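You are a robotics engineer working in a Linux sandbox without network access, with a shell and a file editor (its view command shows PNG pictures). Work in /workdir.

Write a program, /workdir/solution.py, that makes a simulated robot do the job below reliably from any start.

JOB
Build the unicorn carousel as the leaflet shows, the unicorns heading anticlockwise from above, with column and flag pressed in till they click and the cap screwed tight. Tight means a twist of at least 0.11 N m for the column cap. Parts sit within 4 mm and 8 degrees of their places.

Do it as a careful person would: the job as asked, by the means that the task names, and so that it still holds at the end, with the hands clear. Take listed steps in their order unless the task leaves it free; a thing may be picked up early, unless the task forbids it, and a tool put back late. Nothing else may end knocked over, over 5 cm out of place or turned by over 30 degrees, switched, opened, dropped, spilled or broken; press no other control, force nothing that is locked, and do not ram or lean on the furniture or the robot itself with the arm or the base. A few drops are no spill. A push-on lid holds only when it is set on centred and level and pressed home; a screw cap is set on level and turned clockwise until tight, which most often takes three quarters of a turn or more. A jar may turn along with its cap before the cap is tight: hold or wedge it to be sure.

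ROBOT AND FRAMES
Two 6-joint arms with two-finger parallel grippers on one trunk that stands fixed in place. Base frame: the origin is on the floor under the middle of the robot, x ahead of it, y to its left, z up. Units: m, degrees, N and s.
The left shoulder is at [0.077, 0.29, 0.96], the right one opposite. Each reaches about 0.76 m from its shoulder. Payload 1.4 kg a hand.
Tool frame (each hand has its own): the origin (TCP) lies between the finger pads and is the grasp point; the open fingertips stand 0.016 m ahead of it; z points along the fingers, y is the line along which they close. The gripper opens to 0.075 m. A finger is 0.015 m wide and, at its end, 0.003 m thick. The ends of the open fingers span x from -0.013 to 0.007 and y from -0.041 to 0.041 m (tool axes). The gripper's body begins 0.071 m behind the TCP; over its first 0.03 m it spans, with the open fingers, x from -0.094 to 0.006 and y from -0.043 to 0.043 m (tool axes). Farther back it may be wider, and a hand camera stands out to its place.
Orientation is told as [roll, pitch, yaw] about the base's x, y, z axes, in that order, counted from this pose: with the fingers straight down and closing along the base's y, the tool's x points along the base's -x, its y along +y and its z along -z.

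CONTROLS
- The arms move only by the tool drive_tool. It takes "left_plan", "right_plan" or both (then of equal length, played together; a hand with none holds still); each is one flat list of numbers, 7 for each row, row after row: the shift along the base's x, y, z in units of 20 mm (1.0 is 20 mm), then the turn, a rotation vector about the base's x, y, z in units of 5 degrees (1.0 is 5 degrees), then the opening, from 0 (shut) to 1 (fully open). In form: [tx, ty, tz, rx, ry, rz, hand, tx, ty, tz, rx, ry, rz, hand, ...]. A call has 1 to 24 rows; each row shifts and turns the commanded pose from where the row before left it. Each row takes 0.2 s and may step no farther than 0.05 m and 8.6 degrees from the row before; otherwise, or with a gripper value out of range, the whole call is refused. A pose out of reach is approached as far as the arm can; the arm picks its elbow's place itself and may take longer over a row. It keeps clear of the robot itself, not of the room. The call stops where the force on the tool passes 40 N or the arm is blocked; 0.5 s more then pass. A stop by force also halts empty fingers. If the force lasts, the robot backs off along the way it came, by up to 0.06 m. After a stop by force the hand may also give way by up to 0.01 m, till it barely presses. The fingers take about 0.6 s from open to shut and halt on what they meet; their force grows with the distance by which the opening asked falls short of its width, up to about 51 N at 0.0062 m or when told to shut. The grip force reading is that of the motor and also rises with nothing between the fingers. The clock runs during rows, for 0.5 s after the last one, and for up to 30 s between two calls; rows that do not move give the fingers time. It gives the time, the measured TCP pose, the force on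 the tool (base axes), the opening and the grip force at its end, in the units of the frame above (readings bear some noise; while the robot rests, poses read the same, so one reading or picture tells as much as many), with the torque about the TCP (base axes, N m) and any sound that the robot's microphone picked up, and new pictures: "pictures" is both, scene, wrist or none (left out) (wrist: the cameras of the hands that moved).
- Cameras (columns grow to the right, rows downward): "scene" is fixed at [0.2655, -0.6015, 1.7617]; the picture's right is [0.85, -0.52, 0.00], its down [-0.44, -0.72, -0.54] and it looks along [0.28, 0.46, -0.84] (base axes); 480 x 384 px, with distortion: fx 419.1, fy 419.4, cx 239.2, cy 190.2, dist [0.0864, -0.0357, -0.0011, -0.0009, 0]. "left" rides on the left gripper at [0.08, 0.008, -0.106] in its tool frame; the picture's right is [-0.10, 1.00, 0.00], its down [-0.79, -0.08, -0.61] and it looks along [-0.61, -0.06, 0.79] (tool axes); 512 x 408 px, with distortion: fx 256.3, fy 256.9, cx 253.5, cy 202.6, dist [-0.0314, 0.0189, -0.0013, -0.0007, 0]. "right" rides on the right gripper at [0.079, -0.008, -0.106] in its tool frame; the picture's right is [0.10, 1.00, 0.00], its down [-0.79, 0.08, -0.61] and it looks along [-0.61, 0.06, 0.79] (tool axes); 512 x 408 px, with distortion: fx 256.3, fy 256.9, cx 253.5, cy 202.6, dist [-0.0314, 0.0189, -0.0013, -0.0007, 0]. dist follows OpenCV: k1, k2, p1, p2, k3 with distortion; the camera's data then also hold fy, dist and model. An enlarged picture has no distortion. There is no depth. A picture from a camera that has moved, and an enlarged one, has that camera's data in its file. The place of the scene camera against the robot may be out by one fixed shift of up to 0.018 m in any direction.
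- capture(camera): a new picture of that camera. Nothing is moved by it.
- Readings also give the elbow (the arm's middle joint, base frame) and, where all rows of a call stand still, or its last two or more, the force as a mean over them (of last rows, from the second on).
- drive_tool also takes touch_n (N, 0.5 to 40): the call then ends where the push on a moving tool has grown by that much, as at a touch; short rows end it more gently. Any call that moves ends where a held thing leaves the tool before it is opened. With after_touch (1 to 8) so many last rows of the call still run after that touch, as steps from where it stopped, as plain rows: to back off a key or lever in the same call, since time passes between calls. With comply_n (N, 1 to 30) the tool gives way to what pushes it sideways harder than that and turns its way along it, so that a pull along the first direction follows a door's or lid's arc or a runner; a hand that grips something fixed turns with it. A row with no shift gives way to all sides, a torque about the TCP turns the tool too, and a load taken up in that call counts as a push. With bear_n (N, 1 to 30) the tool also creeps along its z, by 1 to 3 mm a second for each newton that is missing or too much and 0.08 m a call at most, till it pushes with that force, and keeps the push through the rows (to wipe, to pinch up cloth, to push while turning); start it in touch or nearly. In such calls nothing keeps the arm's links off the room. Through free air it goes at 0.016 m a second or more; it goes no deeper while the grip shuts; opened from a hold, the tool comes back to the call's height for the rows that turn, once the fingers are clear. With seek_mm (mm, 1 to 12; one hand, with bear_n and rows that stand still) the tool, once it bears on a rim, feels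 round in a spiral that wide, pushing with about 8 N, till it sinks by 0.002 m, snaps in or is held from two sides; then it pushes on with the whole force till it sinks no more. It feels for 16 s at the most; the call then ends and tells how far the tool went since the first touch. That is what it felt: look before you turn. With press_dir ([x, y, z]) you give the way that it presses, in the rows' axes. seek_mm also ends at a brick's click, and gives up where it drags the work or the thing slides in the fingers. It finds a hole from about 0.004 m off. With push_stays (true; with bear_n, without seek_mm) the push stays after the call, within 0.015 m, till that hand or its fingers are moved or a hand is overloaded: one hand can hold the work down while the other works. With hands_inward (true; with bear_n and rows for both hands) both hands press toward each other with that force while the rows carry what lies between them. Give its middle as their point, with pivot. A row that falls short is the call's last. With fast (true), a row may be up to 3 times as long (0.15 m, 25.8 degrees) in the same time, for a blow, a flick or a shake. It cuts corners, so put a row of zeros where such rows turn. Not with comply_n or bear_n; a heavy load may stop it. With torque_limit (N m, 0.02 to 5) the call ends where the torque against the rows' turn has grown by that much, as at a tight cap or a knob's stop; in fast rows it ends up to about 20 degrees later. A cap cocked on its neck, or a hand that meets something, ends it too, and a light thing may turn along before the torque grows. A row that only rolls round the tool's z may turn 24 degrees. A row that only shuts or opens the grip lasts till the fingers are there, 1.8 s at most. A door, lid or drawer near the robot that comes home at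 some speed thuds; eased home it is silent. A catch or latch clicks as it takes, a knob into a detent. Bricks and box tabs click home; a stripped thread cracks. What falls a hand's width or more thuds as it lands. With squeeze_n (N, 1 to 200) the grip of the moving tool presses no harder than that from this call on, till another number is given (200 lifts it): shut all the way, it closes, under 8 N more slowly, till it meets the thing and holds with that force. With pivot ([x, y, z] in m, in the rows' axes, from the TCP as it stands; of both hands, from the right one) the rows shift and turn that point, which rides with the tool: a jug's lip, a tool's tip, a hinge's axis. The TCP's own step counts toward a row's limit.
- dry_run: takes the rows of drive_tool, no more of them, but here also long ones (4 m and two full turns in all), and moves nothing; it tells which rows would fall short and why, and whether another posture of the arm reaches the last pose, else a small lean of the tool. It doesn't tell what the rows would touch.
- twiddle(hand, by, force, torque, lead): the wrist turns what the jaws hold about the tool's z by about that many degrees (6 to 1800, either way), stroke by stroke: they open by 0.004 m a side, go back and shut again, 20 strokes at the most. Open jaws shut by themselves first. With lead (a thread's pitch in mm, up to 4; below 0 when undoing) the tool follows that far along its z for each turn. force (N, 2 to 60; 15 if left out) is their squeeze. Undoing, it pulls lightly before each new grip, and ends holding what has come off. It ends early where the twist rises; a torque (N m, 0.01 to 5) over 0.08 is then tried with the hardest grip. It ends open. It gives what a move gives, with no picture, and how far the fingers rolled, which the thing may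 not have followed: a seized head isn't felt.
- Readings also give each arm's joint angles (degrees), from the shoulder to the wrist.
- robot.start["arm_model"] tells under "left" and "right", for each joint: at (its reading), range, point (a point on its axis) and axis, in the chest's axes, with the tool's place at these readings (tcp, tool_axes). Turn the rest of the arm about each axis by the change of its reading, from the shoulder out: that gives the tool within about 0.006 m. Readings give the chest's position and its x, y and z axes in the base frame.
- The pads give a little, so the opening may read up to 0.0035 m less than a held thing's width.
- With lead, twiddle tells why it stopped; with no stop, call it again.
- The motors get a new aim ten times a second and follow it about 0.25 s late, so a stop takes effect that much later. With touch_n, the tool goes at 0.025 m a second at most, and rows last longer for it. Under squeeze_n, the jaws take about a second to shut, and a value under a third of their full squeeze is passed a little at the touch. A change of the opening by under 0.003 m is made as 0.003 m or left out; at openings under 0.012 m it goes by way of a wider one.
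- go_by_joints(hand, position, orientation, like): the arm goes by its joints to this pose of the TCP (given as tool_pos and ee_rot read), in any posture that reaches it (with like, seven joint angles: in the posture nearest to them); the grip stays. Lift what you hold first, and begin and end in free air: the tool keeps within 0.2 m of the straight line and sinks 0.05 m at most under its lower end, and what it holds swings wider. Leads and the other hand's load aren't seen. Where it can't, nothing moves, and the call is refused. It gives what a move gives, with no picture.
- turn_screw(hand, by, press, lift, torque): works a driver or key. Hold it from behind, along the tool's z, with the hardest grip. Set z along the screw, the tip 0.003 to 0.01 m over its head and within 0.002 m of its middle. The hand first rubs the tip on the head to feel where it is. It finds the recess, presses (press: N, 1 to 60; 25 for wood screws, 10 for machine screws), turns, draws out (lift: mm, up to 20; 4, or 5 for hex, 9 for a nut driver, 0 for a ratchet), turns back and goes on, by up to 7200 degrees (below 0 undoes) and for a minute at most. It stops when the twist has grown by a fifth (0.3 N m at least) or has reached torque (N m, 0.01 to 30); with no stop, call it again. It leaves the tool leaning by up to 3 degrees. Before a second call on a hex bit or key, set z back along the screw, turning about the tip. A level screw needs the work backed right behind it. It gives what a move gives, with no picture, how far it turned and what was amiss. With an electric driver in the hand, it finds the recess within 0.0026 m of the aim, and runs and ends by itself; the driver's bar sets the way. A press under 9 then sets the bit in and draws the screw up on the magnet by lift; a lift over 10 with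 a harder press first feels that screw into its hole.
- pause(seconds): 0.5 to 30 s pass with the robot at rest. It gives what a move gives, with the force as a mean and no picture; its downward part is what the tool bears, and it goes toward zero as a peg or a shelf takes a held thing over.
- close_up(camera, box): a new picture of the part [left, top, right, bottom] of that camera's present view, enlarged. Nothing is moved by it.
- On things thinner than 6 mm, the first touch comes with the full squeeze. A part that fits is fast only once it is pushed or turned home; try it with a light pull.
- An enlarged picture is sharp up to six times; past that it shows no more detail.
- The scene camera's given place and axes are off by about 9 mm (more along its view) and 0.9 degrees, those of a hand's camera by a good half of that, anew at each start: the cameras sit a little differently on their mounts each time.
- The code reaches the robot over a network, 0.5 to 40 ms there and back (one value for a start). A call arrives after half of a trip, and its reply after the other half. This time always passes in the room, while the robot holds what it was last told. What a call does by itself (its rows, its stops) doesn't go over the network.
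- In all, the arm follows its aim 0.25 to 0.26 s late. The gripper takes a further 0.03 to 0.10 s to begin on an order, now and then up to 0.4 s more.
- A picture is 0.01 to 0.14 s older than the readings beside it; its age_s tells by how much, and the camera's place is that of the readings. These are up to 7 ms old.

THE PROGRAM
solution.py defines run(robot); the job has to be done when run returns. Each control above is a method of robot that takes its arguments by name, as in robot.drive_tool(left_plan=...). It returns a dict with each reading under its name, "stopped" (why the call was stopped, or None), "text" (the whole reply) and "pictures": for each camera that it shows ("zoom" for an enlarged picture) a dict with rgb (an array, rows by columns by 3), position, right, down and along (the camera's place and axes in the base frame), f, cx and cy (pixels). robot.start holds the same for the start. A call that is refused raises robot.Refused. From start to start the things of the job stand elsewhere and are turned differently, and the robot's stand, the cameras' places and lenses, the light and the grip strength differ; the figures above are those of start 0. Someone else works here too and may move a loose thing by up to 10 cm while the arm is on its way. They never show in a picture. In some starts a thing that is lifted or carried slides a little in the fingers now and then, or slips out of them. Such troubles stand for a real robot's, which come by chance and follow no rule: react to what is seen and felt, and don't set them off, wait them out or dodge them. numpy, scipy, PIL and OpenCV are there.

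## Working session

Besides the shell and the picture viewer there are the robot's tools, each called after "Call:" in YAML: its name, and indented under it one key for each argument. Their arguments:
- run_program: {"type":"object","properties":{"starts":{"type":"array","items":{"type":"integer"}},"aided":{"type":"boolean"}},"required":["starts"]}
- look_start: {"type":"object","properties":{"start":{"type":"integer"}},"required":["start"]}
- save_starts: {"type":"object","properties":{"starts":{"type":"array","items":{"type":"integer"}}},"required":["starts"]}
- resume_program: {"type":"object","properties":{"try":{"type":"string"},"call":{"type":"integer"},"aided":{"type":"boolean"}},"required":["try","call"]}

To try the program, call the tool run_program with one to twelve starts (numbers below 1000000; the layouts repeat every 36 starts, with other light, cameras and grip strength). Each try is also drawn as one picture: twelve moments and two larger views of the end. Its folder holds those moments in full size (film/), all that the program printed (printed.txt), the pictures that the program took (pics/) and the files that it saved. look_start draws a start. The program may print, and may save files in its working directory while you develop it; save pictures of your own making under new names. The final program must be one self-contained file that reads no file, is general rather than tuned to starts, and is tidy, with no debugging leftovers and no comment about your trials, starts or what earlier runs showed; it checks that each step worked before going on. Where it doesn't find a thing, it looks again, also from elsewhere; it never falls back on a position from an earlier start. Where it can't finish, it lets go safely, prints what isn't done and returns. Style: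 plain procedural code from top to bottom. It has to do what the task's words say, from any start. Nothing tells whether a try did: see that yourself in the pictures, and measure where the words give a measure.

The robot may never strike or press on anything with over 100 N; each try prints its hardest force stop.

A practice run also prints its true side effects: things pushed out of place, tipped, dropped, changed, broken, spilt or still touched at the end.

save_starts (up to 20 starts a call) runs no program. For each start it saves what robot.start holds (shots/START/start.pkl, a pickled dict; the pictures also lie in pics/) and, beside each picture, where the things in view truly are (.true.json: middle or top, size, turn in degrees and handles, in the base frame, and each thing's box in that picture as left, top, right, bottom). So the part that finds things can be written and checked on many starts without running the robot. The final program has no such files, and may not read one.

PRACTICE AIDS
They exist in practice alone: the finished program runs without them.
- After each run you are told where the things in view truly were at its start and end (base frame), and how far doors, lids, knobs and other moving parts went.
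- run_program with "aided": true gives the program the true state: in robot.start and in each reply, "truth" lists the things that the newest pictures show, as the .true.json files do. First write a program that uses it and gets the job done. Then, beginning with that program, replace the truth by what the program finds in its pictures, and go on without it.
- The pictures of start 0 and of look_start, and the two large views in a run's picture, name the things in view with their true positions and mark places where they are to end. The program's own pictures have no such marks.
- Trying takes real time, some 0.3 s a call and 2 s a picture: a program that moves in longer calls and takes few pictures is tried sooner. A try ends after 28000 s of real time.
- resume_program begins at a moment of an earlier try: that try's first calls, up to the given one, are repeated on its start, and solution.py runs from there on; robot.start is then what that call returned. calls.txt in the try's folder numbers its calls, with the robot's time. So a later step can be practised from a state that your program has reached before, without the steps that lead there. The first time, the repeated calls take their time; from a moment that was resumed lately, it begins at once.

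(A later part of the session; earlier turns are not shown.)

```bash
cd /workdir; cat src/60_vision* src/65_views*
```

```text
# ------------------------------------------------------------------------------ fitting outlines

SLIDE = 110


def snap(arm, centre=None, radius=1.0):
    """An undistorted picture from the hand's camera, enlarged round a point if one is given."""
    camera, lens, size = tool_now(arm) @ arm["mount"], arm["lens"], arm["size"]
    local = 0.4 * UP if centre is None else carry(inv(camera), centre)
    span = 2 * max(radius, 0.07) * lens["f"] * norm(local) / local[2] ** 2
    half = size / 2 * np.clip(span / size[1], 1 / 6, 1)
    middle = np.clip(local[:2] / local[2] * lens["f"] + [lens["cx"], lens["cy"]], half, size - half)
    corners = np.r_[middle - half, middle + half].tolist()
    told = WORLD["robot"].close_up(camera=arm["side"], box=corners)["pictures"]["zoom"]
    own = moved_balls(tool_now(arm), hand_balls(arm["width"])[:IN_VIEW])
    picture = {"rgb": told["rgb"], "f": told["f"], "centre": np.array([told["cx"], told["cy"]]),
               "pose": camera, "arm": arm, "scale": told["f"] / norm(local),
               "smooth": cv2.GaussianBlur(told["rgb"].astype(np.float32), (0, 0), 0.8),
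               "hands": np.r_[own, arm_balls(other(arm), posture(other(arm)), other(arm)["width"])]}
    snapped(picture, told)  #D
    return picture


def pixels(picture, points):
    local = carry(inv(picture["pose"]), points)
    return local[..., :2] / np.maximum(local[..., 2:], MM) * picture["f"] + picture["centre"]


def rays(picture, spots):
    flat = (np.asarray(spots, float) - picture["centre"]) / picture["f"]
    return unit(np.insert(flat, 2, 1, axis=-1)) @ picture["pose"][:3, :3].T


def on_level(picture, spots, height):
    """Where the rays through these pixels meet a level plane."""
    eye, along = picture["pose"][:3, 3], rays(picture, spots)
    return eye + along * (height - eye[2]) / np.minimum(along[..., 2:], -0.01)


def hidden_by_shape(shape, points, eye):
    """Which points, in the shape's frame, it hides from the eye."""
    way, hidden = eye - points, np.zeros(len(points), bool)
    with np.errstate(all="ignore"):
        for cx, cy, r0, z0, r1, z1 in shape["faces"]:
            x, y = points[:, 0] - cx, points[:, 1] - cy
            if abs(z1 - z0) < 1e-6:
                t = (z0 - points[:, 2]) / way[:, 2]
                r = np.hypot(x + t * way[:, 0], y + t * way[:, 1])
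                hidden |= (t > 0) & (t < 1) & ((r - r0) * (r - r1) < 0)
                continue
            slope = (r1 - r0) / (z1 - z0)
            r, growth = r0 + slope * (points[:, 2] - z0), slope * way[:, 2]
            a = way[:, 0] ** 2 + way[:, 1] ** 2 - growth ** 2
            b = x * way[:, 0] + y * way[:, 1] - r * growth
            root = np.sqrt(b * b - a * (x * x + y * y - r * r))
            for t in ((-b - root) / a, (-b + root) / a):
                z = points[:, 2] + t * way[:, 2]
                hidden |= (t > 0) & (t < 1) & ((z - z0) * (z - z1) < 0)
        for planes in shape["blocks"]:
            rate = way @ planes[:, :3].T + 1e-12
            t = (planes[:, 3] - 0.2 * MM - points @ planes[:, :3].T) / rate
            hidden |= np.where(rate < 0, t, 0).max(1) < np.where(rate > 0, t, 1).min(1)
    return hidden


def hidden_by_balls(spheres, points, eye):
    way, centres = points - eye, spheres[:, :3] - eye
    length, dots = np.sum(way ** 2, axis=-1)[..., None], way @ centres.T
    t = np.clip(dots / length, 0, 1)
    return (np.sum(centres ** 2, axis=1) - 2 * t * dots + t * t * length
            < spheres[:, 3] ** 2).any(-1)


def hidden_by_solids(things, points, eyes):
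    """A rough test for many eyes at once; gives a row for each eye."""
    hidden = np.zeros((len(eyes), len(points)), bool)
    for thing in things:
        back = inv(thing["pose"])
        origins = carry(back, eyes)[:, None]
        way = carry(back, points) - origins + 1e-9
        for solid in thing["shape"]["solids"]:
            start, half = origins - solid[:3], solid[3:6] + solid[6] * np.array([1, 1, 0])
            low, high = (-half - start) / way, (half - start) / way
            enter = np.minimum(low, high).max(-1).clip(0)
            leave = np.maximum(low, high).min(-1).clip(None, 0.98)
            hit = enter < leave
            if solid[6]:
                t = -np.sum(start[..., :2] * way[..., :2], -1) / np.sum(way[..., :2] ** 2, -1)
                nearest = start + np.clip(t, enter, leave)[..., None] * way
                hit &= norm(nearest[..., :2], axis=-1) < solid[6]
            hidden |= hit
    return hidden


def hidden_by_things(things, points, eye):
    hidden = np.zeros(len(points), bool)
    for thing in things:
        bound = np.r_[middle_of(thing), thing["shape"]["radius"]][None]
        near = hidden_by_balls(bound, points, eye) & ~hidden
        if near.any():
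            back = inv(thing["pose"] @ thing.get("squash", np.eye(4)))
            hidden[near] = hidden_by_shape(thing["shape"], carry(back, points[near]),
                                           carry(back, eye))
    return hidden


def outline(shape, eye, gap):
    """Points and tangents of the edges that the shape shows to the eye, in its own frame."""
    rows = []
    for cx, cy, r, z, out, up in shape["rims"]:
        count = int(np.clip(2 * np.pi * r / gap, 12, 120))
        c, s = [f(np.arange(count) * 2 * np.pi / count) for f in (np.cos, np.sin)]
        rows.append(np.c_[cx + r * c, cy + r * s, z + 0 * c, -s, c, 0 * c,
                          out * c, out * s, up + 0 * c])
    lines = [np.r_[ends, 0, 0, 0] for ends in shape["lines"]]
    for cx, cy, r0, z0, r1, z1 in shape["faces"]:
        if z1 - z0 > 2 * MM:
            slope = (r1 - r0) / (z1 - z0)
            cosine = (r0 + slope * (eye[2] - z0)) / (np.hypot(eye[0] - cx, eye[1] - cy) + 1e-9)
            for sign in (1, -1) if abs(cosine) < 0.95 else ():
                angle = bearing(eye - [cx, cy, 0]) + sign * np.arccos(cosine)
                c, s = np.cos(angle), np.sin(angle)
                lines.append(np.array([cx + r0 * c, cy + r0 * s, z0,
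                                       cx + r1 * c, cy + r1 * s, z1, c, s, -slope]))
    for row in lines:
        way = row[3:6] - row[:3]
        count = int(np.clip(norm(way) / gap, 1, 60))
        points = row[:3] + way * (np.arange(count)[:, None] + 0.5) / count
        rows.append(np.c_[points, np.tile(np.r_[unit(way), row[6:]], (count, 1))])
    rows = np.concatenate(rows)
    rows = rows[~hidden_by_shape(shape, rows[:, :3] + 0.25 * MM * rows[:, 6:], eye)]
    return rows[:, :3], rows[:, 3:6]


def projected(picture, thing):
    """The points of a thing's outline: in its frame, in the picture, and their normals there."""
    squash, eye = thing.get("squash", np.eye(4)), picture["pose"][:3, 3]
    pose = thing["pose"] @ squash
    gap = 5 * norm(middle_of(thing) - eye) / picture["f"]
    local, tangents = outline(thing["shape"], carry(inv(pose), eye), gap)
    spots = pixels(picture, carry(pose, local))
    along = unit(pixels(picture, carry(pose, local + 1e-4 * tangents)) - spots)
    return carry(squash, local), spots, along @ [[0, 1], [-1, 0]]


def drawn(picture, thing):
    """Like projected(), but only what nothing else hides."""
    local, spots, normals = projected(picture, thing)
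    points, eye = carry(thing["pose"], local), picture["pose"][:3, 3]
    keep = (spots > 4).all(1) & (spots < np.array(picture["rgb"].shape[1::-1]) - 5).all(1)
    keep &= ~hidden_by_balls(picture["hands"], points, eye)
    others = [one for one in all_but(thing, thing.get("original")) if one.get("sure")]
    keep[keep] = ~hidden_by_things(others, points[keep] + 0.3 * MM * unit(eye - points[keep]), eye)
    return local[keep], spots[keep], normals[keep]


def sample(image, spots):
    return cv2.remap(image, *spots.astype(np.float32).transpose(2, 0, 1), cv2.INTER_LINEAR,
                     borderMode=cv2.BORDER_REPLICATE)


def edge_maps(picture):
    """How much there is of an edge at each pixel, for twelve directions; with a margin of SLIDE."""
    if "edges" not in picture:
        gx, gy = [cv2.Sobel(picture["smooth"], -1, *way, scale=0.125) for way in ((1, 0), (0, 1))]
        xx, xy, yy = (gx * gx).sum(2), (gx * gy).sum(2), (gy * gy).sum(2)
        maps = []
        for angle in np.arange(12) * np.pi / 12:
            c, s = float(np.cos(angle)), float(np.sin(angle))
            share = (xx * c * c + 2 * xy * c * s + yy * s * s) / (xx + yy + 25)
            maps.append(np.pad(cv2.GaussianBlur(share ** 3, (0, 0), 1.3), SLIDE))
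        picture["edges"] = np.array(maps)
    return picture["edges"]


def directions(normals):
    return np.round(bearing(normals) * 12 / np.pi).astype(int) % 12


def best_slide(picture, things, doubt):
    """The shift in pixels that lays the outlines of things, which may be off by doubt, best."""
    scale = picture["f"] / norm(middle_of(things[-1]) - picture["pose"][:3, 3])
    reach = int(np.clip(doubt * scale, 2, SLIDE))
    size, away = 2 * reach + 1, np.linspace(-1, 1, 2 * reach + 1) ** 2
    scores, maps = np.full((size, size), 1e-6, np.float32), edge_maps(picture)
    for thing in things:
        _, spots, normals = drawn(picture, thing)
        for (x, y), way in zip(np.round(spots).astype(int) + SLIDE - reach, directions(normals)):
            scores += maps[way, y:y + size, x:x + size]
    scores *= 1 - 0.12 * (away + away[:, None])
    return np.array(np.unravel_index(scores.argmax(), scores.shape))[::-1] - reach


def find_edges(picture, thing, reach, slide=0):
    """For each point of the outline, the three strongest edges across it."""
    local, spots, normals = drawn(picture, thing)
    if len(local) < 5:
        return None
    steps = np.arange(-reach - 1, reach + 1.01, 0.5)
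    across = (spots + slide)[:, None] + steps[:, None] * normals[:, None]
    along = normals[:, None, ::-1] * [1, -1]
    profile = sum(sample(picture["smooth"], across + k * along) for k in (-1, 0, 1)) / 3
    slope = cv2.GaussianBlur(norm(profile[:, 2:] - profile[:, :-2], axis=2), (5, 1), 1)
    before, here, after = slope[:, :-2], slope[:, 1:-1], slope[:, 2:]
    peaks = np.where((here > before) & (here >= after), here, 0)
    top = np.arange(len(local))[:, None], np.argsort(-peaks, axis=1)[:, :3]
    offsets = steps[2:-2] + 0.25 * (before - after) / np.minimum(before - 2 * here + after, -1e-6)
    power = peaks[top]
    found = power > np.maximum(2.5, 0.2 * power[:, :1])
    levels = np.where(found, offsets[top], 1e3) + np.sum(normals * (spots + slide), 1)[:, None]
    return {"picture": picture, "thing": thing, "local": local, "normals": normals,
            "levels": levels, "power": power * found, "slide": slide}


def misfit(cue, slide=0):
    """How far each point of the outline lies from its nearest edge, and how strong that is."""
    spots = pixels(cue["picture"], carry(cue["thing"]["pose"], cue["local"])) + slide
    errors = np.sum(cue["normals"] * spots, 1)[:, None] - cue["levels"]
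    nearest = np.arange(len(errors)), abs(errors).argmin(1)
    return errors[nearest], cue["power"][nearest]


def near(subject, shifts, turns, pose=None, reference=None):
    """A belief that a thing or camera has a pose, maybe relative to another, within mm and deg."""
    spread = np.r_[np.broadcast_to(shifts, 3) * MM, np.broadcast_to(turns, 3) * DEG]
    return subject, reference, subject["pose"].copy() if pose is None else pose, spread


def improve(cues, beliefs, scale):
    """One Gauss-Newton step on the poses that the beliefs are about; gives the information."""
    free = list({id(belief[0]): belief[0] for belief in beliefs}.values())
    slots = {id(one): slice(6 * i, 6 * i + 6) for i, one in enumerate(free)}
    rows, errors = [], []

    def add(error, blocks):
        row = np.zeros((len(error), 6 * len(free)))
        for one, block in blocks:
            if id(one) in slots:
                row[:, slots[id(one)]] = block
        rows.append(row)
        errors.append(error)

    for cue in cues:
        picture, thing, normals = cue["picture"], cue["thing"], cue["normals"]
        error, power = misfit(cue, cue["slide"])
        weight = (np.sqrt(np.minimum(power / 12, 1) * min(1, 80 / len(error)))
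                  / (1 + (error / scale) ** 2))
        error = error - np.sum(normals * cue["slide"], 1)
        cue["slide"] = 0
        points = carry(thing["pose"], cue["local"])
        local = carry(inv(picture["pose"]), points)
        pull = np.c_[normals, -np.sum(normals * local[:, :2], 1) / local[:, 2]]
        pull = pull * (weight * picture["f"] / local[:, 2])[:, None] @ picture["pose"][:3, :3].T
        add(weight * error, [(one, sign * np.c_[pull, np.cross(points - one["pose"][:3, 3], pull)])
                             for one, sign in ((thing, 1), (picture, -1))])
    for subject, reference, pose, spread in beliefs:
        expected = pose if reference is None else reference["pose"] @ pose
        own = np.kron(np.eye(2), expected[:3, :3].T) / spread[:, None]
        blocks = [(subject, own)]
        if reference is not None:
            lever = np.eye(6)
            lever[:3, 3:] = np.cross(np.eye(3), expected[:3, 3] - reference["pose"][:3, 3]).T
            blocks.append((reference, -own @ lever))
        add(own @ difference(subject["pose"], expected), blocks)
    matrix = np.concatenate(rows)
    information = matrix.T @ matrix
    step = -np.linalg.solve(information, matrix.T @ np.concatenate(errors))
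    for one in free:
        one["pose"] = nudged(one["pose"], step[slots[id(one)]])
    return information


def fit(pictures, searches, beliefs):
    """Lay outlines on the pictures' edges. searches: groups of things and how far off each may be.

    Each thing's "match" then tells, for each picture, the share of its outline that fits.
    """
    things, cues = [thing for group, _ in searches for thing in group], []
    for picture, (group, doubt) in itertools.product(pictures, searches):
        slide = best_slide(picture, group, doubt) if doubt else 0
        cues += [find_edges(picture, thing, 8, slide) for thing in group]
    for reach, scales in ((0, (5, 5, 4)), (8, (4, 3, 2)), (5, (2, 1.5, 1)), (3, (0.8, 0.8))):
        if reach:
            cues = [find_edges(picture, thing, reach) for picture in pictures for thing in things]
        for scale in scales:
            information = improve([cue for cue in cues if cue], beliefs, scale)
    for i, thing in enumerate(things):
        own = cues[i::len(things)]
        thing["match"] = np.array([np.mean(abs(misfit(cue)[0]) < 1.2) if cue else 0 for cue in own])
        thing["points"] = np.array([len(cue["local"]) if cue else 0 for cue in own])
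    fitted(pictures, things, cues)  #D
    return information


def share_of(things, which=slice(None)):
    """The share of these things' outlines that lay on edges in some pictures of the last fit."""
    return (sum(np.sum((thing["match"] * thing["points"])[which]) for thing in things)
            / (sum(np.sum(thing["points"][which]) for thing in things) + 10))
# ---------------------------------------------------------------------------------------- views

def viewpoints(arm, aims, radius, distances, elevations, obstacles=None, count=5000):
    """Random clear postures from which the hand's camera sees a ball round one of the aims."""
    lens = arm["lens"]
    spots = RANDOM.uniform(0, arm["size"], (1000, 2))
    sights = unit(np.insert((spots - [lens["cx"], lens["cy"]]) / lens["f"], 2, 1, axis=1))
    ranges = RANDOM.uniform(*distances, 1000)
    hand = moved_balls(inv(arm["mount"]), hand_balls(arm["width"])[:IN_VIEW])
    spare = np.arccos(sights @ unit(hand[:, :3]).T) - hand[:, 3] / norm(hand[:, :3], axis=1)
    rim = np.minimum(spots, arm["size"] - spots).min(1) / lens["f"] * sights[:, 2] ** 2
    spare = np.minimum(spare.min(1), rim) * ranges * (sights[:, 2] > 0.8)
    chosen = RANDOM.choice(np.flatnonzero(spare > min(radius, np.quantile(spare, 0.98))), count)
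    centres = RANDOM.choice(np.reshape(aims, (-1, 3)), count)
    heading = bearing(centres - arm["root"][:3, 3]) + RANDOM.uniform(-110, 110, count) * DEG
    cameras = (hand_pose(heading, RANDOM.uniform(-35, 100, count) * DEG)
               @ turn(Z, RANDOM.uniform(-60, 60, count) * DEG) @ arm["mount"])
    along = np.einsum("nij,nj->ni", cameras[:, :3, :3], sights[chosen])
    cameras[:, :3, 3] = centres - along * ranges[chosen, None]
    joints = solve_joints(arm["root"], cameras @ inv(arm["mount"]))
    elevation = np.arcsin(-along[:, 2]) / DEG
    good = (leeway(joints) > 3 * DEG) & (elevation > elevations[0]) & (elevation < elevations[1])
    joints = joints[good][:250]
    return joints[room(arm, joints, obstacles) > 0.025]


def sightlines(arm, postures, points, things):
    """For each posture and point: whether the camera sees it, and the way from it to the camera."""
    cameras, lens = tool_pose(arm["root"], postures) @ arm["mount"], arm["lens"]
    local, eyes = carry(inv(cameras), points), cameras[:, :3, 3]
    spots = local[..., :2] / np.maximum(local[..., 2:], MM) * lens["f"] + [lens["cx"], lens["cy"]]
    seen = ((spots > 8) & (spots < arm["size"] - 8)).all(-1)
    own = moved_balls(inv(arm["mount"]), hand_balls(arm["width"])[:IN_VIEW])
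    beside = arm_balls(other(arm), posture(other(arm)), other(arm)["width"])
    for row, eye, ahead in zip(seen, eyes, local):
        row[row] = ~(hidden_by_balls(own, ahead[row], np.zeros(3))
                     | hidden_by_balls(beside, points[row], eye))
    solid = [thing for thing in things if thing["kind"] != "unknown"]
    return seen & ~hidden_by_solids(solid, points, eyes), eyes[:, None] - points


def tour(arm, postures, points, things, count, near_enough):
    """Visit postures that between them show the points well and from different sides."""
    seen, ways = sightlines(arm, postures, points, things)
    wanted = seen / np.maximum(norm(ways, axis=-1), near_enough) ** 3 * (0.3 + unit(ways)[..., 2])
    for _ in range(count):
        gain = wanted.sum(1) / (wanted.sum(1).max(initial=0) + 1e-9)
        i = go_to_one(arm, postures, 0.05 * effort(arm, postures) - gain)
        yield
        apart = norm(unit(ways) - unit(ways[i]), axis=-1)
        wanted = wanted * np.where(seen[i], 0.55 * np.minimum(apart, 0.9), 1)


def go_to_one(arm, postures, costs):
    """Travel to the cheapest of some postures that there is a way to."""
    for i in np.argsort(costs)[:4]:
        path = find_way(arm, postures[i])
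        if path:
            follow(arm, path)
            return i
    raise Trouble(f"no posture for the {arm['side']} arm to go to")


def effort(arm, postures):
    return norm((postures - posture(arm)) * [1, 1, 1, 0.5, 0.5, 0.3], axis=-1)


def park(arm):
    """Draw the arm back to its own side."""
    rest = np.array([15 * arm["sign"], -15, 90, 75, 0, 0]) * DEG
    if effort(arm, rest) > 5 * DEG:
        travel(arm, rest)


# ---------------------------------------------------------------------------------- calibration

CALIBRATION_SPREAD = np.r_[[6 * MM] * 3, [DEG] * 3, [3 * MM] * 3, [0.5 * DEG] * 3,
                           0, [1.5 * DEG] * 5, [0.3] * 12]


def set_calibration(arm, values):
    values = values * CALIBRATION_SPREAD
    arm.update(root=arm["stand"] @ twist(values[:6]), mount=arm["given mount"] @ twist(values[6:12]),
               offset=values[12:18], sag=SAG * (1 + values[18:24]), play=PLAY * (1 + values[24:]))


def solve_calibration(base, views):
    """Fit both arms' errors and the base's place to the views; gives each view's misfit."""
    count = len(CALIBRATION_SPREAD)

    def misfits(values):
        base["pose"] = shift(*values[-2:] * 0.01, TABLE)
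        errors = []
        for arm, own, part in zip(WORLD["arms"], views, values[:-2].reshape(2, count)):
            set_calibration(arm, part)
            if own:
                read, torques, slack, seen, weights, _ = map(np.array, zip(*own))
                joints = read + arm["offset"] + arm["sag"] * torques - arm["play"] * slack
                error = difference(tool_pose(arm["root"], joints) @ arm["mount"] @ seen, base["pose"])
                errors.append(np.einsum("nij,nj->ni", weights, error))
        return np.concatenate(errors)

    first = np.r_[np.zeros(2 * count), base["pose"][:2, 3] / 0.01]
    result = least_squares(lambda values: np.r_[misfits(values).ravel(), values[:-2]], first,
                           method="lm", xtol=1e-4, ftol=1e-4)
    WORLD["calibration"] = result.x  #D
    return norm(misfits(result.x), axis=1)


def view_base(arm, base, doubt):
    """One sighting of the base for the calibration, or None."""
    picture = snap(arm, middle_of(base), 0.07 + doubt)
    trial = {**base, "original": base}
    for attempt in range(20):
        jitter = RANDOM.normal(0, min(attempt, 1), 6) * np.repeat([0.4 * doubt, 2.5 * DEG], 3)
        trial["pose"] = nudged(base["pose"], jitter * [1, 1, 1, 1, 1, 0])
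        information = fit([picture], [([trial], doubt + 0.01)], [near(trial, 40, 10, base["pose"])])
        if trial["match"][0] > 0.7 and trial["points"][0] > 120:
            spread = inv(information) / 4 + np.diag(np.r_[[0.25 * MM] * 3, [0.06 * DEG] * 2, 1] ** 2)
            return (arm["read"], weight_torques(arm["read"]), arm["slack"],
                    inv(picture["pose"]) @ trial["pose"], np.linalg.cholesky(inv(spread)).T,
                    table_grey(picture, trial))
    return None


def table_grey(picture, base):
    """The colour of the bare table round the base."""
    points, eye = carry(base["pose"], circle(80, 0, 60) * MM), picture["pose"][:3, 3]
    points = points[~hidden_by_things([base], points, eye)]
    return np.median(sample(picture["smooth"], pixels(picture, points)[None])[0], axis=0)


def calibrate(base):
    """Look at the base from many postures and learn how the arms and cameras truly stand."""
    views = [[], []]
    for arm, own in zip(WORLD["arms"], views):
        park(other(arm))
        been, missed = [posture(arm)], 0
        while len(own) < 9:
            postures = viewpoints(arm, middle_of(base), 0.07 if own else 0.085, (0.22, 0.45),
                                  (35 if own else 55, 85))
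            apart = norm((postures[:, None] - np.array(been)) * [2, 1, 1, 1, 1, 0.6], axis=2).min(1)
            go_to_one(arm, postures, -apart if own else effort(arm, postures))
            been.append(posture(arm))
            view = view_base(arm, base, 0.04 if len(own) < 2 else 0.015)
            missed += view is None
            if missed > 2 + len(own):
                return False
            if view:
                own.append(view)
                misfits = solve_calibration(base, views)
        arm["grey"] = np.median([view[-1] for view in own], axis=0)
        say("cal", arm["side"], missed, misfits.round(1), arm["grey"])  #D
    return misfits.max() < 10
```

```bash
cd /workdir; cat src/70_search*
```

```text
# ------------------------------------------------------------------------------- finding things

# Ranges of hue and saturation and the least brightness, with the table's grey as 1.
COLOURS = {"purple": (250, 295, 0.33, 1, 0.45), "teal": (140, 185, 0.18, 1, 0.6),
           "blue": (200, 235, 0.4, 1, 0.4), "red": (345, 9, 0.35, 1, 0.5),
           "orange": (9, 29, 0.64, 1, 0.5), "gold": (30, 55, 0.64, 1, 0.4),
           "wood": (22, 50, 0.3, 0.68, 0.7), "pink": (310, 350, 0.25, 0.8, 0.6),
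           "white": (0, 359.99, 0, 0.27, 1.25)}


def coloured(picture, colour, lenience=0.0):
    if "hsv" not in picture:
        picture["hsv"] = cv2.split(cv2.cvtColor(picture["smooth"] / picture["arm"]["grey"],
                                                cv2.COLOR_RGB2HSV))
    hue, saturation, value = picture["hsv"]
    first, last, dull, vivid, dark = COLOURS[colour]
    return (((hue - first) % 360 <= (last - first) % 360) & (saturation >= dull - lenience)
            & (saturation <= vivid) & (value > dark - 2.5 * lenience))


def uncovered(picture, things, boards):
    """A mask of the picture that is 0 where the hands or these things are."""
    mask = np.ones(picture["rgb"].shape[:2], np.uint8)
    hands = moved_balls(inv(picture["pose"]), picture["hands"])
    for (x, y, z, radius) in hands[hands[:, 2] > 0.02]:
        spot = np.array([x, y]) / z * picture["f"] + picture["centre"]
        cv2.circle(mask, np.int32(spot).tolist(), int(1.1 * radius / z * picture["f"]), 0, -1)
    for thing in things:
        for solid in thing["shape"]["solids"][thing["kind"].endswith("board") and not boards:]:
            points = carry(thing["pose"], corners_of(solid))
            if carry(inv(picture["pose"]), points)[:, 2].max() > 0.02:
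                hull = cv2.convexHull(np.int32(pixels(picture, points).clip(-9000, 9000)))
                cv2.fillConvexPoly(mask, hull, 0)
    return cv2.erode(mask, np.ones((5, 5)))


def evidence(pictures, thing, decoys=()):
    """For each picture and colour of the thing: 1 where it shows, -1 where not, 0 if in doubt."""
    known = [one for one in all_but(thing) if one["sure"]] + list(decoys)
    maps = []
    for picture in pictures:
        free = uncovered(picture, known, thing["kind"] == "board")
        blur = max(1, MM * picture["scale"])
        maps.append([])
        for colour, _ in thing["shape"]["paint"]:
            value = np.maximum(2.0 * coloured(picture, colour), coloured(picture, "white")) - 1
            value = cv2.dilate(np.float32(value), np.ones((2 * round(blur) + 1,) * 2)) * free
            maps[-1].append(np.pad(cv2.GaussianBlur(value, (0, 0), 1.3 * blur), 1))
    return maps


def support(pictures, maps, shape, poses):
    """For each pose and picture, how well the colours agree, from -1 to 1."""
    def values(picture, image, points):
        return sample(image, pixels(picture, carry(poses, points)) + 1)

    scores = []
    for picture, images in zip(pictures, maps):
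        means = [values(picture, image, points).mean(1)
                 for image, (_, points) in zip(images, shape["paint"])]
        scores.append(0.5 * means[0] + 0.5 * np.mean(means, axis=0))
        if "surround" in shape:
            scores[-1] -= values(picture, images[0], shape["surround"] * MM).clip(0).mean(1)
    return np.array(scores).T


def resting(shape, rest, rows):
    """Poses on the table. Rows are x, y, lift, yaw and two tilts."""
    x, y, lift, yaw, roll, pitch = rows.T
    poses = (shift(x, y) @ turn(X, roll) @ turn(Y, pitch) @ turn(Z, yaw) @ turn(X, rest * DEG)
             @ shift(*-shape["paint"][0][1].mean(0)))
    poses[:, 2, 3] += TABLE + abs(lift) - carry(poses, shape["corners"])[..., 2].min(1)
    return poses


def search(thing, pictures, maps):
    """The poses, one for each way of lying, that fit the colours best; the best comes first."""
    shape, found = thing["shape"], []
    height = TABLE + min(shape["middle"][2], 0.02)
    seeds = np.vstack([on_level(picture, np.argwhere(images[0] > 0.2)[:, ::-1] - 1, height)
                       for picture, images in zip(pictures, maps)])
    seeds = seeds[(abs(seeds[:, :2] - [0.55, 0]) < [0.42, 0.7]).all(1)]
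    if not len(seeds):
        return []
    _, first = np.unique(np.round(seeds / (shape["radius"] / 8)), axis=0, return_index=True)
    free = np.array([1, 1, 0, 1, 0, 0] if shape.get("level") else [1] * 6)
    spread = np.r_[[0.3 * shape["radius"]] * 2, 4 * MM, 0.7, [min(0.12, 0.004 / shape["radius"])] * 2]
    for rest in shape["rests"]:
        rows = RANDOM.normal(0, spread * [1, 1, 1, 10, 0.5, 0.5], (3000, 6)) * free
        rows[:, :2] += seeds[RANDOM.choice(first, 3000), :2]
        for step in 0.72 ** np.arange(9):
            poses = resting(shape, rest, rows)
            scores = support(pictures, maps, shape, poses).clip(-0.4).sum(1)
            scores -= 0.05 * norm(rows[:, [2, 4, 5]] / [0.01, 0.2, 0.2], axis=1) ** 2
            best = np.argsort(-scores)[:int(60 * step) + 5]
            steps = RANDOM.normal(0, step * spread, (400, 6)) * RANDOM.integers(0, 2, (400, 6))
            rows = np.r_[rows[best], rows[RANDOM.choice(best, 400)] + steps * free]
        found.append((scores[best[0]], poses[best[0]]))
    thing["scores"] = sorted([score for score, _ in found])[::-1]  #D
    return [pose for _, pose in sorted(found, key=lambda pair: -pair[0])]


def variants(thing, pose):
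    """The pose turned in the ways that the thing's colours cannot tell apart."""
    centre = shift(*carry(pose, thing["shape"]["paint"][0][1].mean(0)))
    return [centre @ turn(Z, yaw * DEG) @ inv(centre) @ pose
            for yaw in thing["shape"].get("yaws", [0])]


def refine(thing, pictures, guesses, doubt=4 * MM, spread=(15, 10)):
    """Fit the outline from each guess and keep the best; gives the share of it that fits."""
    if thing["shape"].get("level"):
        spread = (20, 20, 1), (0.3, 0.3, 10)
    cameras, best = [picture["pose"] for picture in pictures], (-1, thing["pose"])
    for guess in guesses:
        thing["pose"] = guess
        fit(pictures, [([thing], doubt)],
            [near(thing, *spread)] + [near(picture, 0.8, 0.15) for picture in pictures])
        best = max(best, (share_of([thing]), thing["pose"]), key=lambda pair: pair[0])
        for picture, camera in zip(pictures, cameras):
            picture["pose"] = camera
    thing["pose"] = best[1]
    return best[0]


def ground_under(points):
    """The height of the table, the board or the carousel's top below each point."""
    heights = np.full(np.shape(points)[:-1], TABLE)
    for board in things_of("pole board", "unicorn board"):
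        heights[(abs(carry(inv(board["pose"]), points)[..., :2]) < [0.139, 0.134]).all(-1)] += BOARD * MM
    for thing in things_of("base") + [deck for deck in things_of("deck") if deck["placed"]]:
        solid = thing["shape"]["solids"][0]
        over = norm((points - thing["pose"][:3, 3])[..., :2], axis=-1) < solid[6]
        heights[over] = thing["pose"][2, 3] + 2 * solid[5]
    return heights


def lay_down(thing, pictures):
    """Move a loose thing along the line of sight till it rests on the table or on a board."""
    corners = carry(thing["pose"], thing["shape"]["corners"])
    gap = (corners[:, 2] - ground_under(corners + 4 * MM * unit(middle_of(thing) - corners))).min()
    if gap < -4 * MM:
        gap = corners[:, 2].min() - ground_under(middle_of(thing)[None])[0]
    flat = abs(wrapped(lean(thing["pose"]), 90 * DEG)) < 3 * DEG or thing["kind"] == "flag"
    if -8 * MM < gap < (5 * MM if flat else 0):
        sight = sum(unit(picture["pose"][:3, 3] - middle_of(thing)) for picture in pictures)
        step = sight / max(sight[2], 0.5 * norm(sight))
        thing["pose"] = shift(-gap * step[0], -gap * step[1], -gap) @ thing["pose"]
    say("gap", mm(gap))  #D


def colour_share(pictures, thing):
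    """Of a thing's coloured points that nothing else hides, the share that shows its colour."""
    others, hits = [one for one in all_but(thing) if one["sure"]], [0]
    for picture, (colour, local) in itertools.product(pictures, thing["shape"]["paint"]):
        points, eye = carry(thing["pose"], local), picture["pose"][:3, 3]
        seen = ~hidden_by_balls(picture["hands"], points, eye) & ~hidden_by_things(others, points, eye)
        shown = sample(np.float32(coloured(picture, colour, 0.1)), pixels(picture, points)[None])
        hits.extend(shown[0, seen])
    return np.mean(hits)


def recognise(thing, pictures):
    """Find a thing's exact pose in close pictures; tells whether it is there."""
    maps, before = evidence(pictures, thing), thing["pose"]
    share = refine(thing, pictures, [before]) if thing["sure"] else 0
    for _ in range(2):
        if share < 0.72:
            guesses = [variant for pose in search(thing, pictures, maps)
                       for variant in variants(thing, pose)]
            share = refine(thing, pictures, guesses + [thing["pose"]])
    colours = support(pictures, maps, thing["shape"], thing["pose"][None]).mean()
    say("recognise", thing["kind"], f"share {share:.2f} colours {colours:.2f}", mm(middle_of(thing)), f"lean {lean(thing['pose']) / DEG:.1f} moved {norm(difference(thing['pose'], before)[:3]) / MM:.1f}")  #D
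    thing["sure"] = share > 0.5 and colours > 0.1
    if thing["sure"]:
        lay_down(thing, pictures)
    else:
        thing["pose"] = before
    return thing["sure"]


def nearer_arm(point):
    return min(WORLD["arms"], key=lambda arm: norm(arm["stand"][:3, 3] - point))


def inspect(thing, arm=None, margin=0.015):
    """Look at a thing from two sides; tells whether it is there."""
    centre, radius = middle_of(thing), thing["shape"]["radius"]
    arm = arm or nearer_arm(centre)
    park(other(arm))
    _DBG["tag"] = (thing["kind"], _DBG["calls"], thing["pose"].copy())  #D
    corners = thing["shape"]["corners"]
    points = centre + 0.8 * (carry(thing["pose"], RANDOM.choice(corners, 24)) - centre)
    postures = viewpoints(arm, centre, radius + margin, (0.17 + radius, 0.36 + radius), (25, 85))
    pictures = [snap(arm, centre, radius + margin)
                for _ in tour(arm, postures, points, all_but(thing), 2, 0.3 + radius)]
    return recognise(thing, pictures)


def survey(arms, xs, ys, count):
    """Pictures of a part of the table; each arm takes those of its own side."""
    pictures = []
    _DBG["tag"] = None  #D
    for arm in arms:
        park(other(arm))
        points = lattice(xs, ys, [TABLE + 0.01])
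        points = points[(points[:, 1] * arm["sign"] > -0.1) | (len(arms) == 1)]
        postures = viewpoints(arm, points, 0.1, (0.3, 0.5), (35, 90))
        pictures += [snap(arm) for _ in tour(arm, postures, points, WORLD["things"], count, 0.42)]
    return pictures


def survey_table():
    return survey(WORLD["arms"], np.arange(0.2, 0.86, 0.06), np.arange(-0.66, 0.67, 0.06), 7)


def spot(thing, pictures):
    """Look closely at the likeliest places of a thing in these pictures, till it is found."""
    decoys = []
    for _ in range(3):
        for pose in search(thing, pictures, evidence(pictures, thing, decoys))[:1]:
            thing.update(pose=pose, sure=False)
            if inspect(thing):
                return True
            decoys.append(dict(thing))
    return False


def locate(thing, arm=None):
    """Make sure of where a loose thing is: where it was, else near by, else anywhere."""
    if inspect(thing, arm):
        return
    centre, offsets = middle_of(thing), np.arange(-0.15, 0.16, 0.05)
    if not (spot(thing, survey([nearer_arm(centre)], centre[0] + offsets, centre[1] + offsets, 3))
            or spot(thing, survey_table())):
        raise Trouble(f"the {thing['kind']} is not to be found")


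def best_pictures(pictures, thing, count=5):
    return sorted(pictures, key=lambda picture: -len(drawn(picture, thing)[0]))[:count]


def find_large(kind, pictures):
    """Something large enough to be fitted in the survey's own pictures."""
    thing = new_thing(kind, np.eye(4))
    maps = evidence(pictures, thing)
    for needed in (0.7, 0.65, 0.6, 0.55, 0.5):
        for pose in search(thing, pictures, maps):
            thing["pose"] = pose
            share = refine(thing, best_pictures(pictures, thing), variants(thing, pose), 0.012)
            say(kind, f"{share:.2f}", mm(middle_of(thing)))  #D
            if share > needed:
                thing["sure"] = True
                return
    raise Trouble(f"the {kind} is not to be found")


def find_small(kind, pictures):
    thing = new_thing(kind, np.eye(4))
    for _ in range(2):
        if spot(thing, pictures):
            return
        pictures += survey_table()
    raise Trouble(f"the {kind} is not to be found")


def stock_boards(pictures):
    """Tell the two boards apart and put in the poles and unicorns that stand on them."""
    shape = SHAPES["unicorn board"]
    maps = evidence(pictures, {"kind": "unicorn board", "shape": shape})
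    stable = max(things_of("board"), key=lambda board: support(
        pictures, maps, shape, board["pose"] @ turn(Z, np.arange(4) * 90 * DEG)).sum(1).max())
    for board in things_of("board"):
        board["kind"] = "unicorn board" if board is stable else "pole board"
        board["shape"] = SHAPES[board["kind"]]
        options = board["pose"] @ turn(Z, np.arange(4) * 90 * DEG)
        if board is stable:
            options = [options[support(pictures, maps, shape, options).sum(1).argmax()]]
        share = refine(board, best_pictures(pictures, board), options, 0.006)
        say(board["kind"], f"{share:.2f}", dg(bearing(board["pose"][:3, 0])))  #D
    rack, stable = things_of("pole board")[0]["pose"], things_of("unicorn board")[0]["pose"]
    poses = np.array([stable @ shift(x * MM, y * MM, BOARD * MM) @ turn(Z, np.pi)
                      for x, y in UNICORN_PEGS])
    probe = {"kind": "purple unicorn", "shape": SHAPES["purple unicorn"]}
    purple = support(pictures, evidence(pictures, probe), probe["shape"], poses).sum(1)
    say("purple", purple)  #D
    for pose, score in zip(poses, purple):
        kind = "purple unicorn" if score > np.median(purple) else "white unicorn"
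        new_thing(kind, pose)["sure"] = True
    for x, y in RACK_HOLES:
        new_thing("pole", rack @ shift(x * MM, y * MM, BOARD * MM))["sure"] = True


def find_base():
    """Find the base by its colour and calibrate the arms on it."""
    for arm in WORLD["arms"]:
        park(arm)
    base = new_thing("base", np.eye(4))
    points = lattice(np.arange(0.3, 0.7, 0.06), np.arange(-0.18, 0.2, 0.06), [TABLE])
    for arm in WORLD["arms"] * 2:
        park(other(arm))
        postures = viewpoints(arm, points.mean(0), 0.13, (0.36, 0.5), (50, 90))
        pictures = [snap(arm) for _ in tour(arm, postures, points, WORLD["things"], 2, 0.42)]
        for pose in search(base, pictures, evidence(pictures, base)):
            base["pose"] = pose
            things_of("walls")[0]["pose"] = shift(*pose[:2, 3], TABLE)
            if calibrate(base):
                base.update(sure=True, home=base["pose"])
                return
    raise Trouble("the base is not to be found")


def take_stock():
    """Find everything on the table, keeping high above it until it is known."""
    new_thing("stand", np.eye(4))
    new_thing("walls", shift(0.45, 0.1, TABLE))
    unknown = new_thing("unknown", np.eye(4))
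    find_base()
    pictures = survey_table()
    WORLD["tiles"] = pictures  #D
    find_large("leaflet", pictures)
    for kind in ("deck", "canopy", "column"):
        find_small(kind, pictures)
    find_large("board", pictures)
    find_large("board", pictures)
    stock_boards(pictures)
    for kind in ["disc", "cap", "crown", "flag"] + ["long straw", "short straw"] * 2:
        find_small(kind, pictures)
    WORLD["things"] = all_but(unknown)
```

```bash
cd /workdir; cat src/75_plans*; cat src/99_run*
```

```text
# ------------------------------------------------------------------------------ planning grasps

LIFT = 0.045


def grasps(kind, count):
    """Random poses of the hand in a part's frame, and a cost for how little of it the pads hold."""
    _, low, high, _, *sides = HOLDS[kind]
    around = RANDOM.choice(sides[0], count) if sides else RANDOM.uniform(0, 360, count)
    poses = (shift(z=RANDOM.uniform(low, high, count) * MM)
             @ hand_pose(around * DEG, RANDOM.uniform(-180, 180, count) * DEG)
             @ shift(RANDOM.uniform(-3, 8, count) * MM, 0, RANDOM.triangular(-13, -13, 6, count) * MM))
    axis = lattice([0], [0], np.linspace(low, high, 25)) * MM
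    x, _, z = np.moveaxis(carry(inv(poses), axis) / MM, -1, 0)
    held = ((x < 6) & (z < 15) & (z > -12) & (x > z - 19) & (x > -16)).mean(1) * (high - low)
    return poses, 3 * np.maximum(1 - held / min(high - low, 16), 0) ** 2 + 9 * (held < 4)


def upward(arm, tools, heights):
    """The postures for each tool pose, raised by each of the heights."""
    return solve_joints(arm["root"], shift(z=np.asarray(heights)) @ tools[:, None])


def awkwardness(joints):
    """A cost for joints near their ends and for a stretched elbow, which is hard to steer."""
    spare = leeway(joints)
    return np.where(spare > 0, np.exp(-abs(spare) / (6 * DEG))
                    + np.exp((48 * DEG - joints[..., 2]) / (14 * DEG)), np.inf)


def strain(arm, tools, rise):
    """A quick cost for tool poses that are reached from above: joint ranges, slope and table."""
    corners = [(7, 0, 16), (-4, 0, 16), (-92, 0, -60), (-44, 0, -190), (87, 0, -115)]
    heights = carry(tools, np.array(corners) * MM)[..., 2] - TABLE
    good = (heights > np.array([0, 0, 15, 35, 28]) * MM).all(1) & (abs(tools[:, 2, 1]) < 0.45)
    costs = np.full(len(tools), np.inf)
    costs[good] = awkwardness(upward(arm, tools[good], (0, rise))).max(1) + 4 * tools[good, 2, 1] ** 2
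    return costs


def crowding(arm, joints, opening, obstacles):
    """A cost for coming near things; the fingertips may come very near to what things lie on."""
    spheres = arm_balls(arm, joints, opening)
    spheres[..., 2 * len(FINGER):, 3] += 3 * MM
    flat = [thing for thing in obstacles if thing["kind"].endswith("board")]
    others = [thing for thing in obstacles if not thing["kind"].endswith("board")]
    below, beside = gaps(spheres, flat), gaps(spheres, others, 0)
    cost = np.exp(-abs(below) / MM) + 2 * np.exp(-abs(beside) / (2.5 * MM))
    return np.where((below > 0) & (beside > 0) & (own_gap(arm, joints) > 0.01), cost, np.inf)


def cheapest(costs, count):
    order = np.argsort(costs)[:count]
    return order[np.isfinite(costs[order])]


def way_out(arm, tool, opening, obstacles):
    """The tool pose to which the open hand best draws back from a grasp, or None.

    There the jaws have nothing between them any more.
    """
    share = np.array([0, 0.35, 0.65, 1])[:, None]
    steps = unit(share * UP - (1 - share) * tool[:3, 2])[:, None] * np.arange(11)[:, None] * 0.008
    poses = shift(*np.moveaxis(steps, -1, 0)) @ tool
    joints = solve_joints(arm["root"], poses)
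    free, shut = [gaps(arm_balls(arm, np.nan_to_num(joints), width), obstacles) for width in (opening, 0)]
    good = np.cumprod((leeway(joints) > -2 * DEG) & (free > np.minimum(free[:, :1], 2 * MM) - MM), 1)
    clear = np.where(good, np.minimum(free, shut), -1)
    scores = np.minimum(clear, 0.016) - 0.0002 * abs(np.arange(11) - 5)
    scores += 0.5 * np.minimum(free[:, 1:4], 6 * MM).mean(1, keepdims=True)
    best = np.unravel_index(scores.argmax(), scores.shape)
    return poses[best] if clear[best] > 5 * MM else None


def fitting_grasps(kind, count=3000):
    """Grasps in which the hand meets the part only with its pads."""
    if "grasps" not in SHAPES[kind]:
        poses, costs = grasps(kind, 4 * count)
        keep = cheapest(costs + RANDOM.uniform(0, 1.5, len(costs)), 2 * count)
        free = gaps(moved_balls(poses[keep], hand_balls((HOLDS[kind][0] + 8) * MM)),
                    [{"shape": SHAPES[kind], "pose": np.eye(4)}], -1)
        good = free > 0.5 * MM
        poses, costs = poses[keep[good]], costs[keep[good]] + np.exp(-free[good] / MM)
        mouths = carry(inv(poses @ WORLD["arms"][0]["mount"]), FITS[kind].mouth * MM * UP)
        aside = np.arctan2(abs(mouths[:, 1]), mouths[:, 2])
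        SHAPES[kind]["grasps"] = poses, costs + np.clip(aside / (10 * DEG) - 2.6, 0, 2)
    poses, costs = SHAPES[kind]["grasps"]
    if kind == "flag" or "unicorn" in kind:
        return poses, costs
    chosen = RANDOM.integers(0, len(poses), 8 * count)
    return turn(Z, RANDOM.uniform(0, 360, len(chosen)) * DEG) @ poses[chosen], costs[chosen]


def ways_to_take(arm, thing):
    """Grasps by which this arm can lift a part: poses in its frame, openings and costs."""
    holds, costs = fitting_grasps(thing["kind"], 12000 if thing["kind"] == "flag" else 3000)
    tools = thing["pose"] @ holds
    costs = costs + strain(arm, tools, LIFT)
    keep = cheapest(costs + RANDOM.uniform(0, 2, len(costs)), 900)
    spare = RANDOM.choice([3 * MM, 5 * MM, 8 * MM, 8 * MM], len(keep))
    openings = np.minimum(HOLDS[thing["kind"]][0] * MM + 2 * spare, JAW)
    costs = costs[keep] + 1.5 * np.exp(-spare / (3 * MM))
    joints = upward(arm, tools[keep], (0, 0.02, LIFT))
    for level in range(3):
        good = np.isfinite(costs)
        costs[good] += crowding(arm, joints[good, level], openings[good], all_but(thing)) / (1 + level)
    best = cheapest(costs, 500)
    return holds[keep[best]], openings[best], costs[best]


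def ways_to_put(arm, kind, holds, costs, goal, obstacles, count=20):
    """Of these grasps and the goal's poses, the pairs that let a part be set down from above.

    Gives the grasp's and the pose's number and the cost; best first.
    """
    if not len(holds) or not len(goal["poses"]):
        return []
    pairs = np.unique(RANDOM.integers(0, [len(holds), len(goal["poses"])], (20000, 2)), axis=0)
    tools = goal["poses"][pairs[:, 1]] @ holds[pairs[:, 0]]
    costs = costs[pairs[:, 0]] + goal["costs"][pairs[:, 1]] + 2 * strain(arm, tools, goal["rise"])
    keep = cheapest(costs + RANDOM.uniform(0, 1, len(costs)), 600)
    joints = upward(arm, tools[keep], np.linspace(0, goal["rise"], int(goal["rise"] / 0.015) + 2))
    opening, costs = (HOLDS[kind][0] + 6) * MM, costs[keep]
    if goal.get("push"):
        give = give_for(arm, joints[:, 0], np.zeros(3), -goal["push"] * UP)
        costs = costs + norm(give, axis=1) / (10 * DEG) + awkwardness(joints[:, 0] + 0.7 * give)
    crowds = crowding(arm, joints[:, 0], opening, obstacles)
    good = cheapest(costs + crowds, 120)
    costs = costs[good] + np.max([crowds[good]] + [
        crowding(arm, joints[good, level], opening, obstacles)
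        for level in range(1, joints.shape[1])], axis=0)
    return [(*pairs[keep[good[i]]], costs[i]) for i in cheapest(costs, count)]


def goal_for(job):
    """The poses in which a part may be let go, and from how high it comes."""
    way = FITS[job["kind"]]
    yaws = np.zeros(1) if "unicorn" in job["kind"] else np.arange(0, 360, 3.0)
    place = (job["carrier"]["pose"] @ inv(job["carrier"]["lean"]) @ job["seat"]
             @ shift(z=(way.released - way.seated) * MM))
    return {"poses": place @ turn(Z, yaws * DEG), "costs": 0 * yaws, "push": 20 * (job["kind"] in CLICKING),
            "rise": (way.clear - way.released + 14) * MM}


def plan_transfer(thing, goal):
    """The best way to take a part and to set it down at the goal, or None."""
    plans, poses = [], [thing["pose"]]
    if thing["kind"] in REVERSIBLE and lean(thing["pose"]) > 45 * DEG:
        poses.append(thing["pose"] @ shift(z=thing["shape"]["height"]) @ turn(X, np.pi))
    for arm, thing["pose"] in itertools.product(WORLD["arms"], poses):
        holds, openings, costs = ways_to_take(arm, thing)
        for i, j, cost in ways_to_put(arm, thing["kind"], holds, costs, goal, all_but(thing)):
            if way_out(arm, thing["pose"] @ holds[i], openings[i], WORLD["things"]) is not None:
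                plans.append({"arm": arm, "source": thing["pose"], "hold": holds[i], "cost": cost,
                              "opening": openings[i], "target": goal["poses"][j]})
                break
    plan = min(plans, key=lambda plan: plan["cost"], default=None)
    thing["pose"] = plan["source"] if plan else poses[0]
    if plan: say("plan", thing["kind"], plan["arm"]["side"], f"{plan['cost']:.1f}")  #D
    return plan


def free_places(thing, count=1500):
    """Random poses in which a part would rest between or on the boards, clear of everything."""
    shape = thing["shape"]
    boards = np.array([board["pose"][:2, 3] for board in things_of("pole board", "unicorn board")])
    low, high = np.array([boards[:, 0].mean() - 0.14, boards[:, 1].min() - 0.1]), boards.max(0) + 0.1
    spin = RANDOM.uniform(0, 360, count) * (thing["kind"] != "flag" and "unicorn" not in thing["kind"])
    poses = (shift(*RANDOM.uniform(low, high, (count, 2)).T) @ turn(Z, RANDOM.uniform(0, 7, count))
             @ turn(X, RANDOM.choice(shape["rests"][:2], count) * DEG) @ turn(Z, spin * DEG)
             @ shift(*-shape["middle"]))
    corners = carry(poses, shape["corners"])
    ground = ground_under(corners + 0.012 * unit(corners - corners.mean(1, keepdims=True)))
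    poses[:, 2, 3] += ground.max(1) - corners[..., 2].min(1) + MM
    good = (np.ptp(ground, axis=1) == 0) & (corners[..., 0].min(1) > low[0] - 0.02)
    raised = moved_balls(shift(z=0.012) @ poses, shape["balls"])
    flat = [one for one in all_but(thing) if one["kind"].endswith("board")]
    good &= gaps(raised, flat) > 0.008
    return poses[good & (gaps(raised, all_but(thing, *flat), 0) > 0.025)]


def stopover(thing, goal):
    """As a goal, the places on the table from which a part could best be taken to its goal."""
    places = free_places(thing)
    totals = np.full(len(places), 6.0)
    holds, costs = fitting_grasps(thing["kind"])
    for arm in WORLD["arms"]:
        for i, _, cost in ways_to_put(arm, thing["kind"], holds, costs, goal, all_but(thing), 120):
            totals = np.minimum(totals, cost + strain(arm, places @ holds[i], LIFT))
    return {"poses": places, "costs": totals, "rise": LIFT}


def pushes(thing, count=4000):
    """Random ways of the fingertips that push a part to a freer place, and their costs."""
    spheres = moved_balls(thing["pose"], thing["shape"]["balls"])
    aims, ways = RANDOM.choice(spheres, count), turn(Z, RANDOM.uniform(0, 7, count))[:, :3, 0]
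    lengths = np.linspace(-aims[:, 3] - RANDOM.uniform(0.008, 0.02, count),
                          RANDOM.uniform(0.01, 0.04, count), 5).T
    tips = aims[:, None, :3] + ways[:, None] * lengths[..., None]
    tips[..., 2] = ground_under(tips).max(1, keepdims=True) + MM
    ends = shift(*(ways * (lengths[:, -1:] + aims[:, 3:])).T) @ thing["pose"]
    corners = carry(ends, thing["shape"]["corners"])
    ground = ground_under(corners + 0.015 * unit(corners - corners.mean(1, keepdims=True)))
    spheres = moved_balls(shift(z=2 * MM) @ ends, thing["shape"]["balls"])
    loose = [one for one in all_but(thing) if not one["kind"].endswith("board")]
    costs = (3 * (np.ptp(ground, axis=1) > 0) + 5 * np.exp(-gaps(spheres, loose, 0) / 0.015)
             + 8 * norm(ends[:, :2, 3] - [0.42, 0.3 * np.sign(aims[0, 1])], axis=1)
             + 40 * norm(np.cross(ways, aims[:, :3] - middle_of(thing)), axis=1))
    costs[(gaps(spheres, all_but(thing), 0) < -MM) | (tips[:, 0, 2] > aims[:, 2] - MM)] = np.inf
    return tips, costs


def plan_shove(thing, count=4000):
    """An arm and the tool poses between which its shut fingers push a part."""
    tips, worth = pushes(thing)
    good, best = cheapest(worth + RANDOM.uniform(0, 3, len(worth)), 150), (np.inf, None, None)
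    for arm in WORLD["arms"] if len(good) else ():
        heading = bearing(middle_of(thing) - arm["root"][:3, 3]) + RANDOM.uniform(-60, 60, count) * DEG
        hands = (hand_pose(heading, RANDOM.uniform(0, 60, count) * DEG)
                 @ turn(Z, RANDOM.uniform(-100, 100, count) * DEG) @ shift(-2 * MM, 0, -14 * MM))
        hands[:, 2, 3] -= (carry(hands, FINGER[:, :3])[..., 2] - FINGER[:, 3]).min(1)
        costs = strain(arm, shift(*tips[good, 2].mean(0) + 2 * MM * UP) @ hands, LIFT)
        pairs = RANDOM.choice(good, 1200), RANDOM.choice(np.argsort(costs)[:60], 1200)
        tools = shift(*np.moveaxis(tips[pairs[0]], -1, 0)) @ hands[pairs[1], None]
        joints = solve_joints(arm["root"], tools)
        costs = worth[pairs[0]] + costs[pairs[1]] + awkwardness(joints).max(1)
        for k in range(5):
            keep = np.isfinite(costs)
            costs[keep] += 0.4 * crowding(arm, joints[keep, k], 0.0, all_but(*[thing][:k]))
        for i in cheapest(costs, 10):
            if costs[i] < best[0] and all(way_out(arm, tool, 0.0, all_but(thing)) is not None
                                          for tool in tools[i, ::4]):
                best = (costs[i], arm, tools[i, ::4])
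    if best[1] is None:
        raise Trouble(f"the {thing['kind']} cannot be taken or pushed")
    say("shove", best[1]["side"], f"{best[0]:.1f}", mm(best[2][:, :3, 3]).ravel(), best[2][0, :3, 2])  #D
    return best[1:]
STEPS = [("finding the parts", take_stock),
         ("making room", make_room),
         ("the bearing disc", put_on, "disc", "base"),
         ("the deck", put_on, "deck", "base"),
         ("the column", put_on, "column", "deck"),
         ("the poles", stand_poles),
         ("the straws", thread_on_poles, "short straw", "long straw"),
         ("the unicorns", thread_on_poles, "purple unicorn", "white unicorn"),
         ("the canopy", put_on, "canopy", "column"),
         ("the cap", put_on, "cap", "column"),
         ("screwing the cap tight", tighten),
         ("the crown", put_on, "crown", "column"),
         ("the flag", put_on, "flag", "cap")]


def leave():
    """Lay down what is still held and draw the arms back."""
    for arm in WORLD["arms"]:
        try:
            if arm["held"] and holds_well(arm):
                lay_aside(arm)
            free_hands()
            park(arm)
        except Trouble as trouble:
            print(f"The {arm['side']} arm stays where it is: {trouble}.")


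def run(robot):
    WORLD.update(robot=robot, arms=[new_arm("left", 1, robot.start), new_arm("right", -1, robot.start)])
    take_readings(robot.start)
    first = resumed(robot)  #D
    for number, (_, step, *arguments) in enumerate(STEPS):
        if number < first: continue  #D
        try:
            step(*arguments)
            if _DBG.get("save"): save_world(f"s{number + 1:02d}")  #D
        except (Trouble, robot.Refused) as trouble:
            print(f"Stopped, because {trouble}. Not done:", ", ".join(name for name, *_ in STEPS[number:]))
            break
    else:
        print("The carousel is built.")
    leave()
    if _DBG.get("save"): save_world("end")  #D
```

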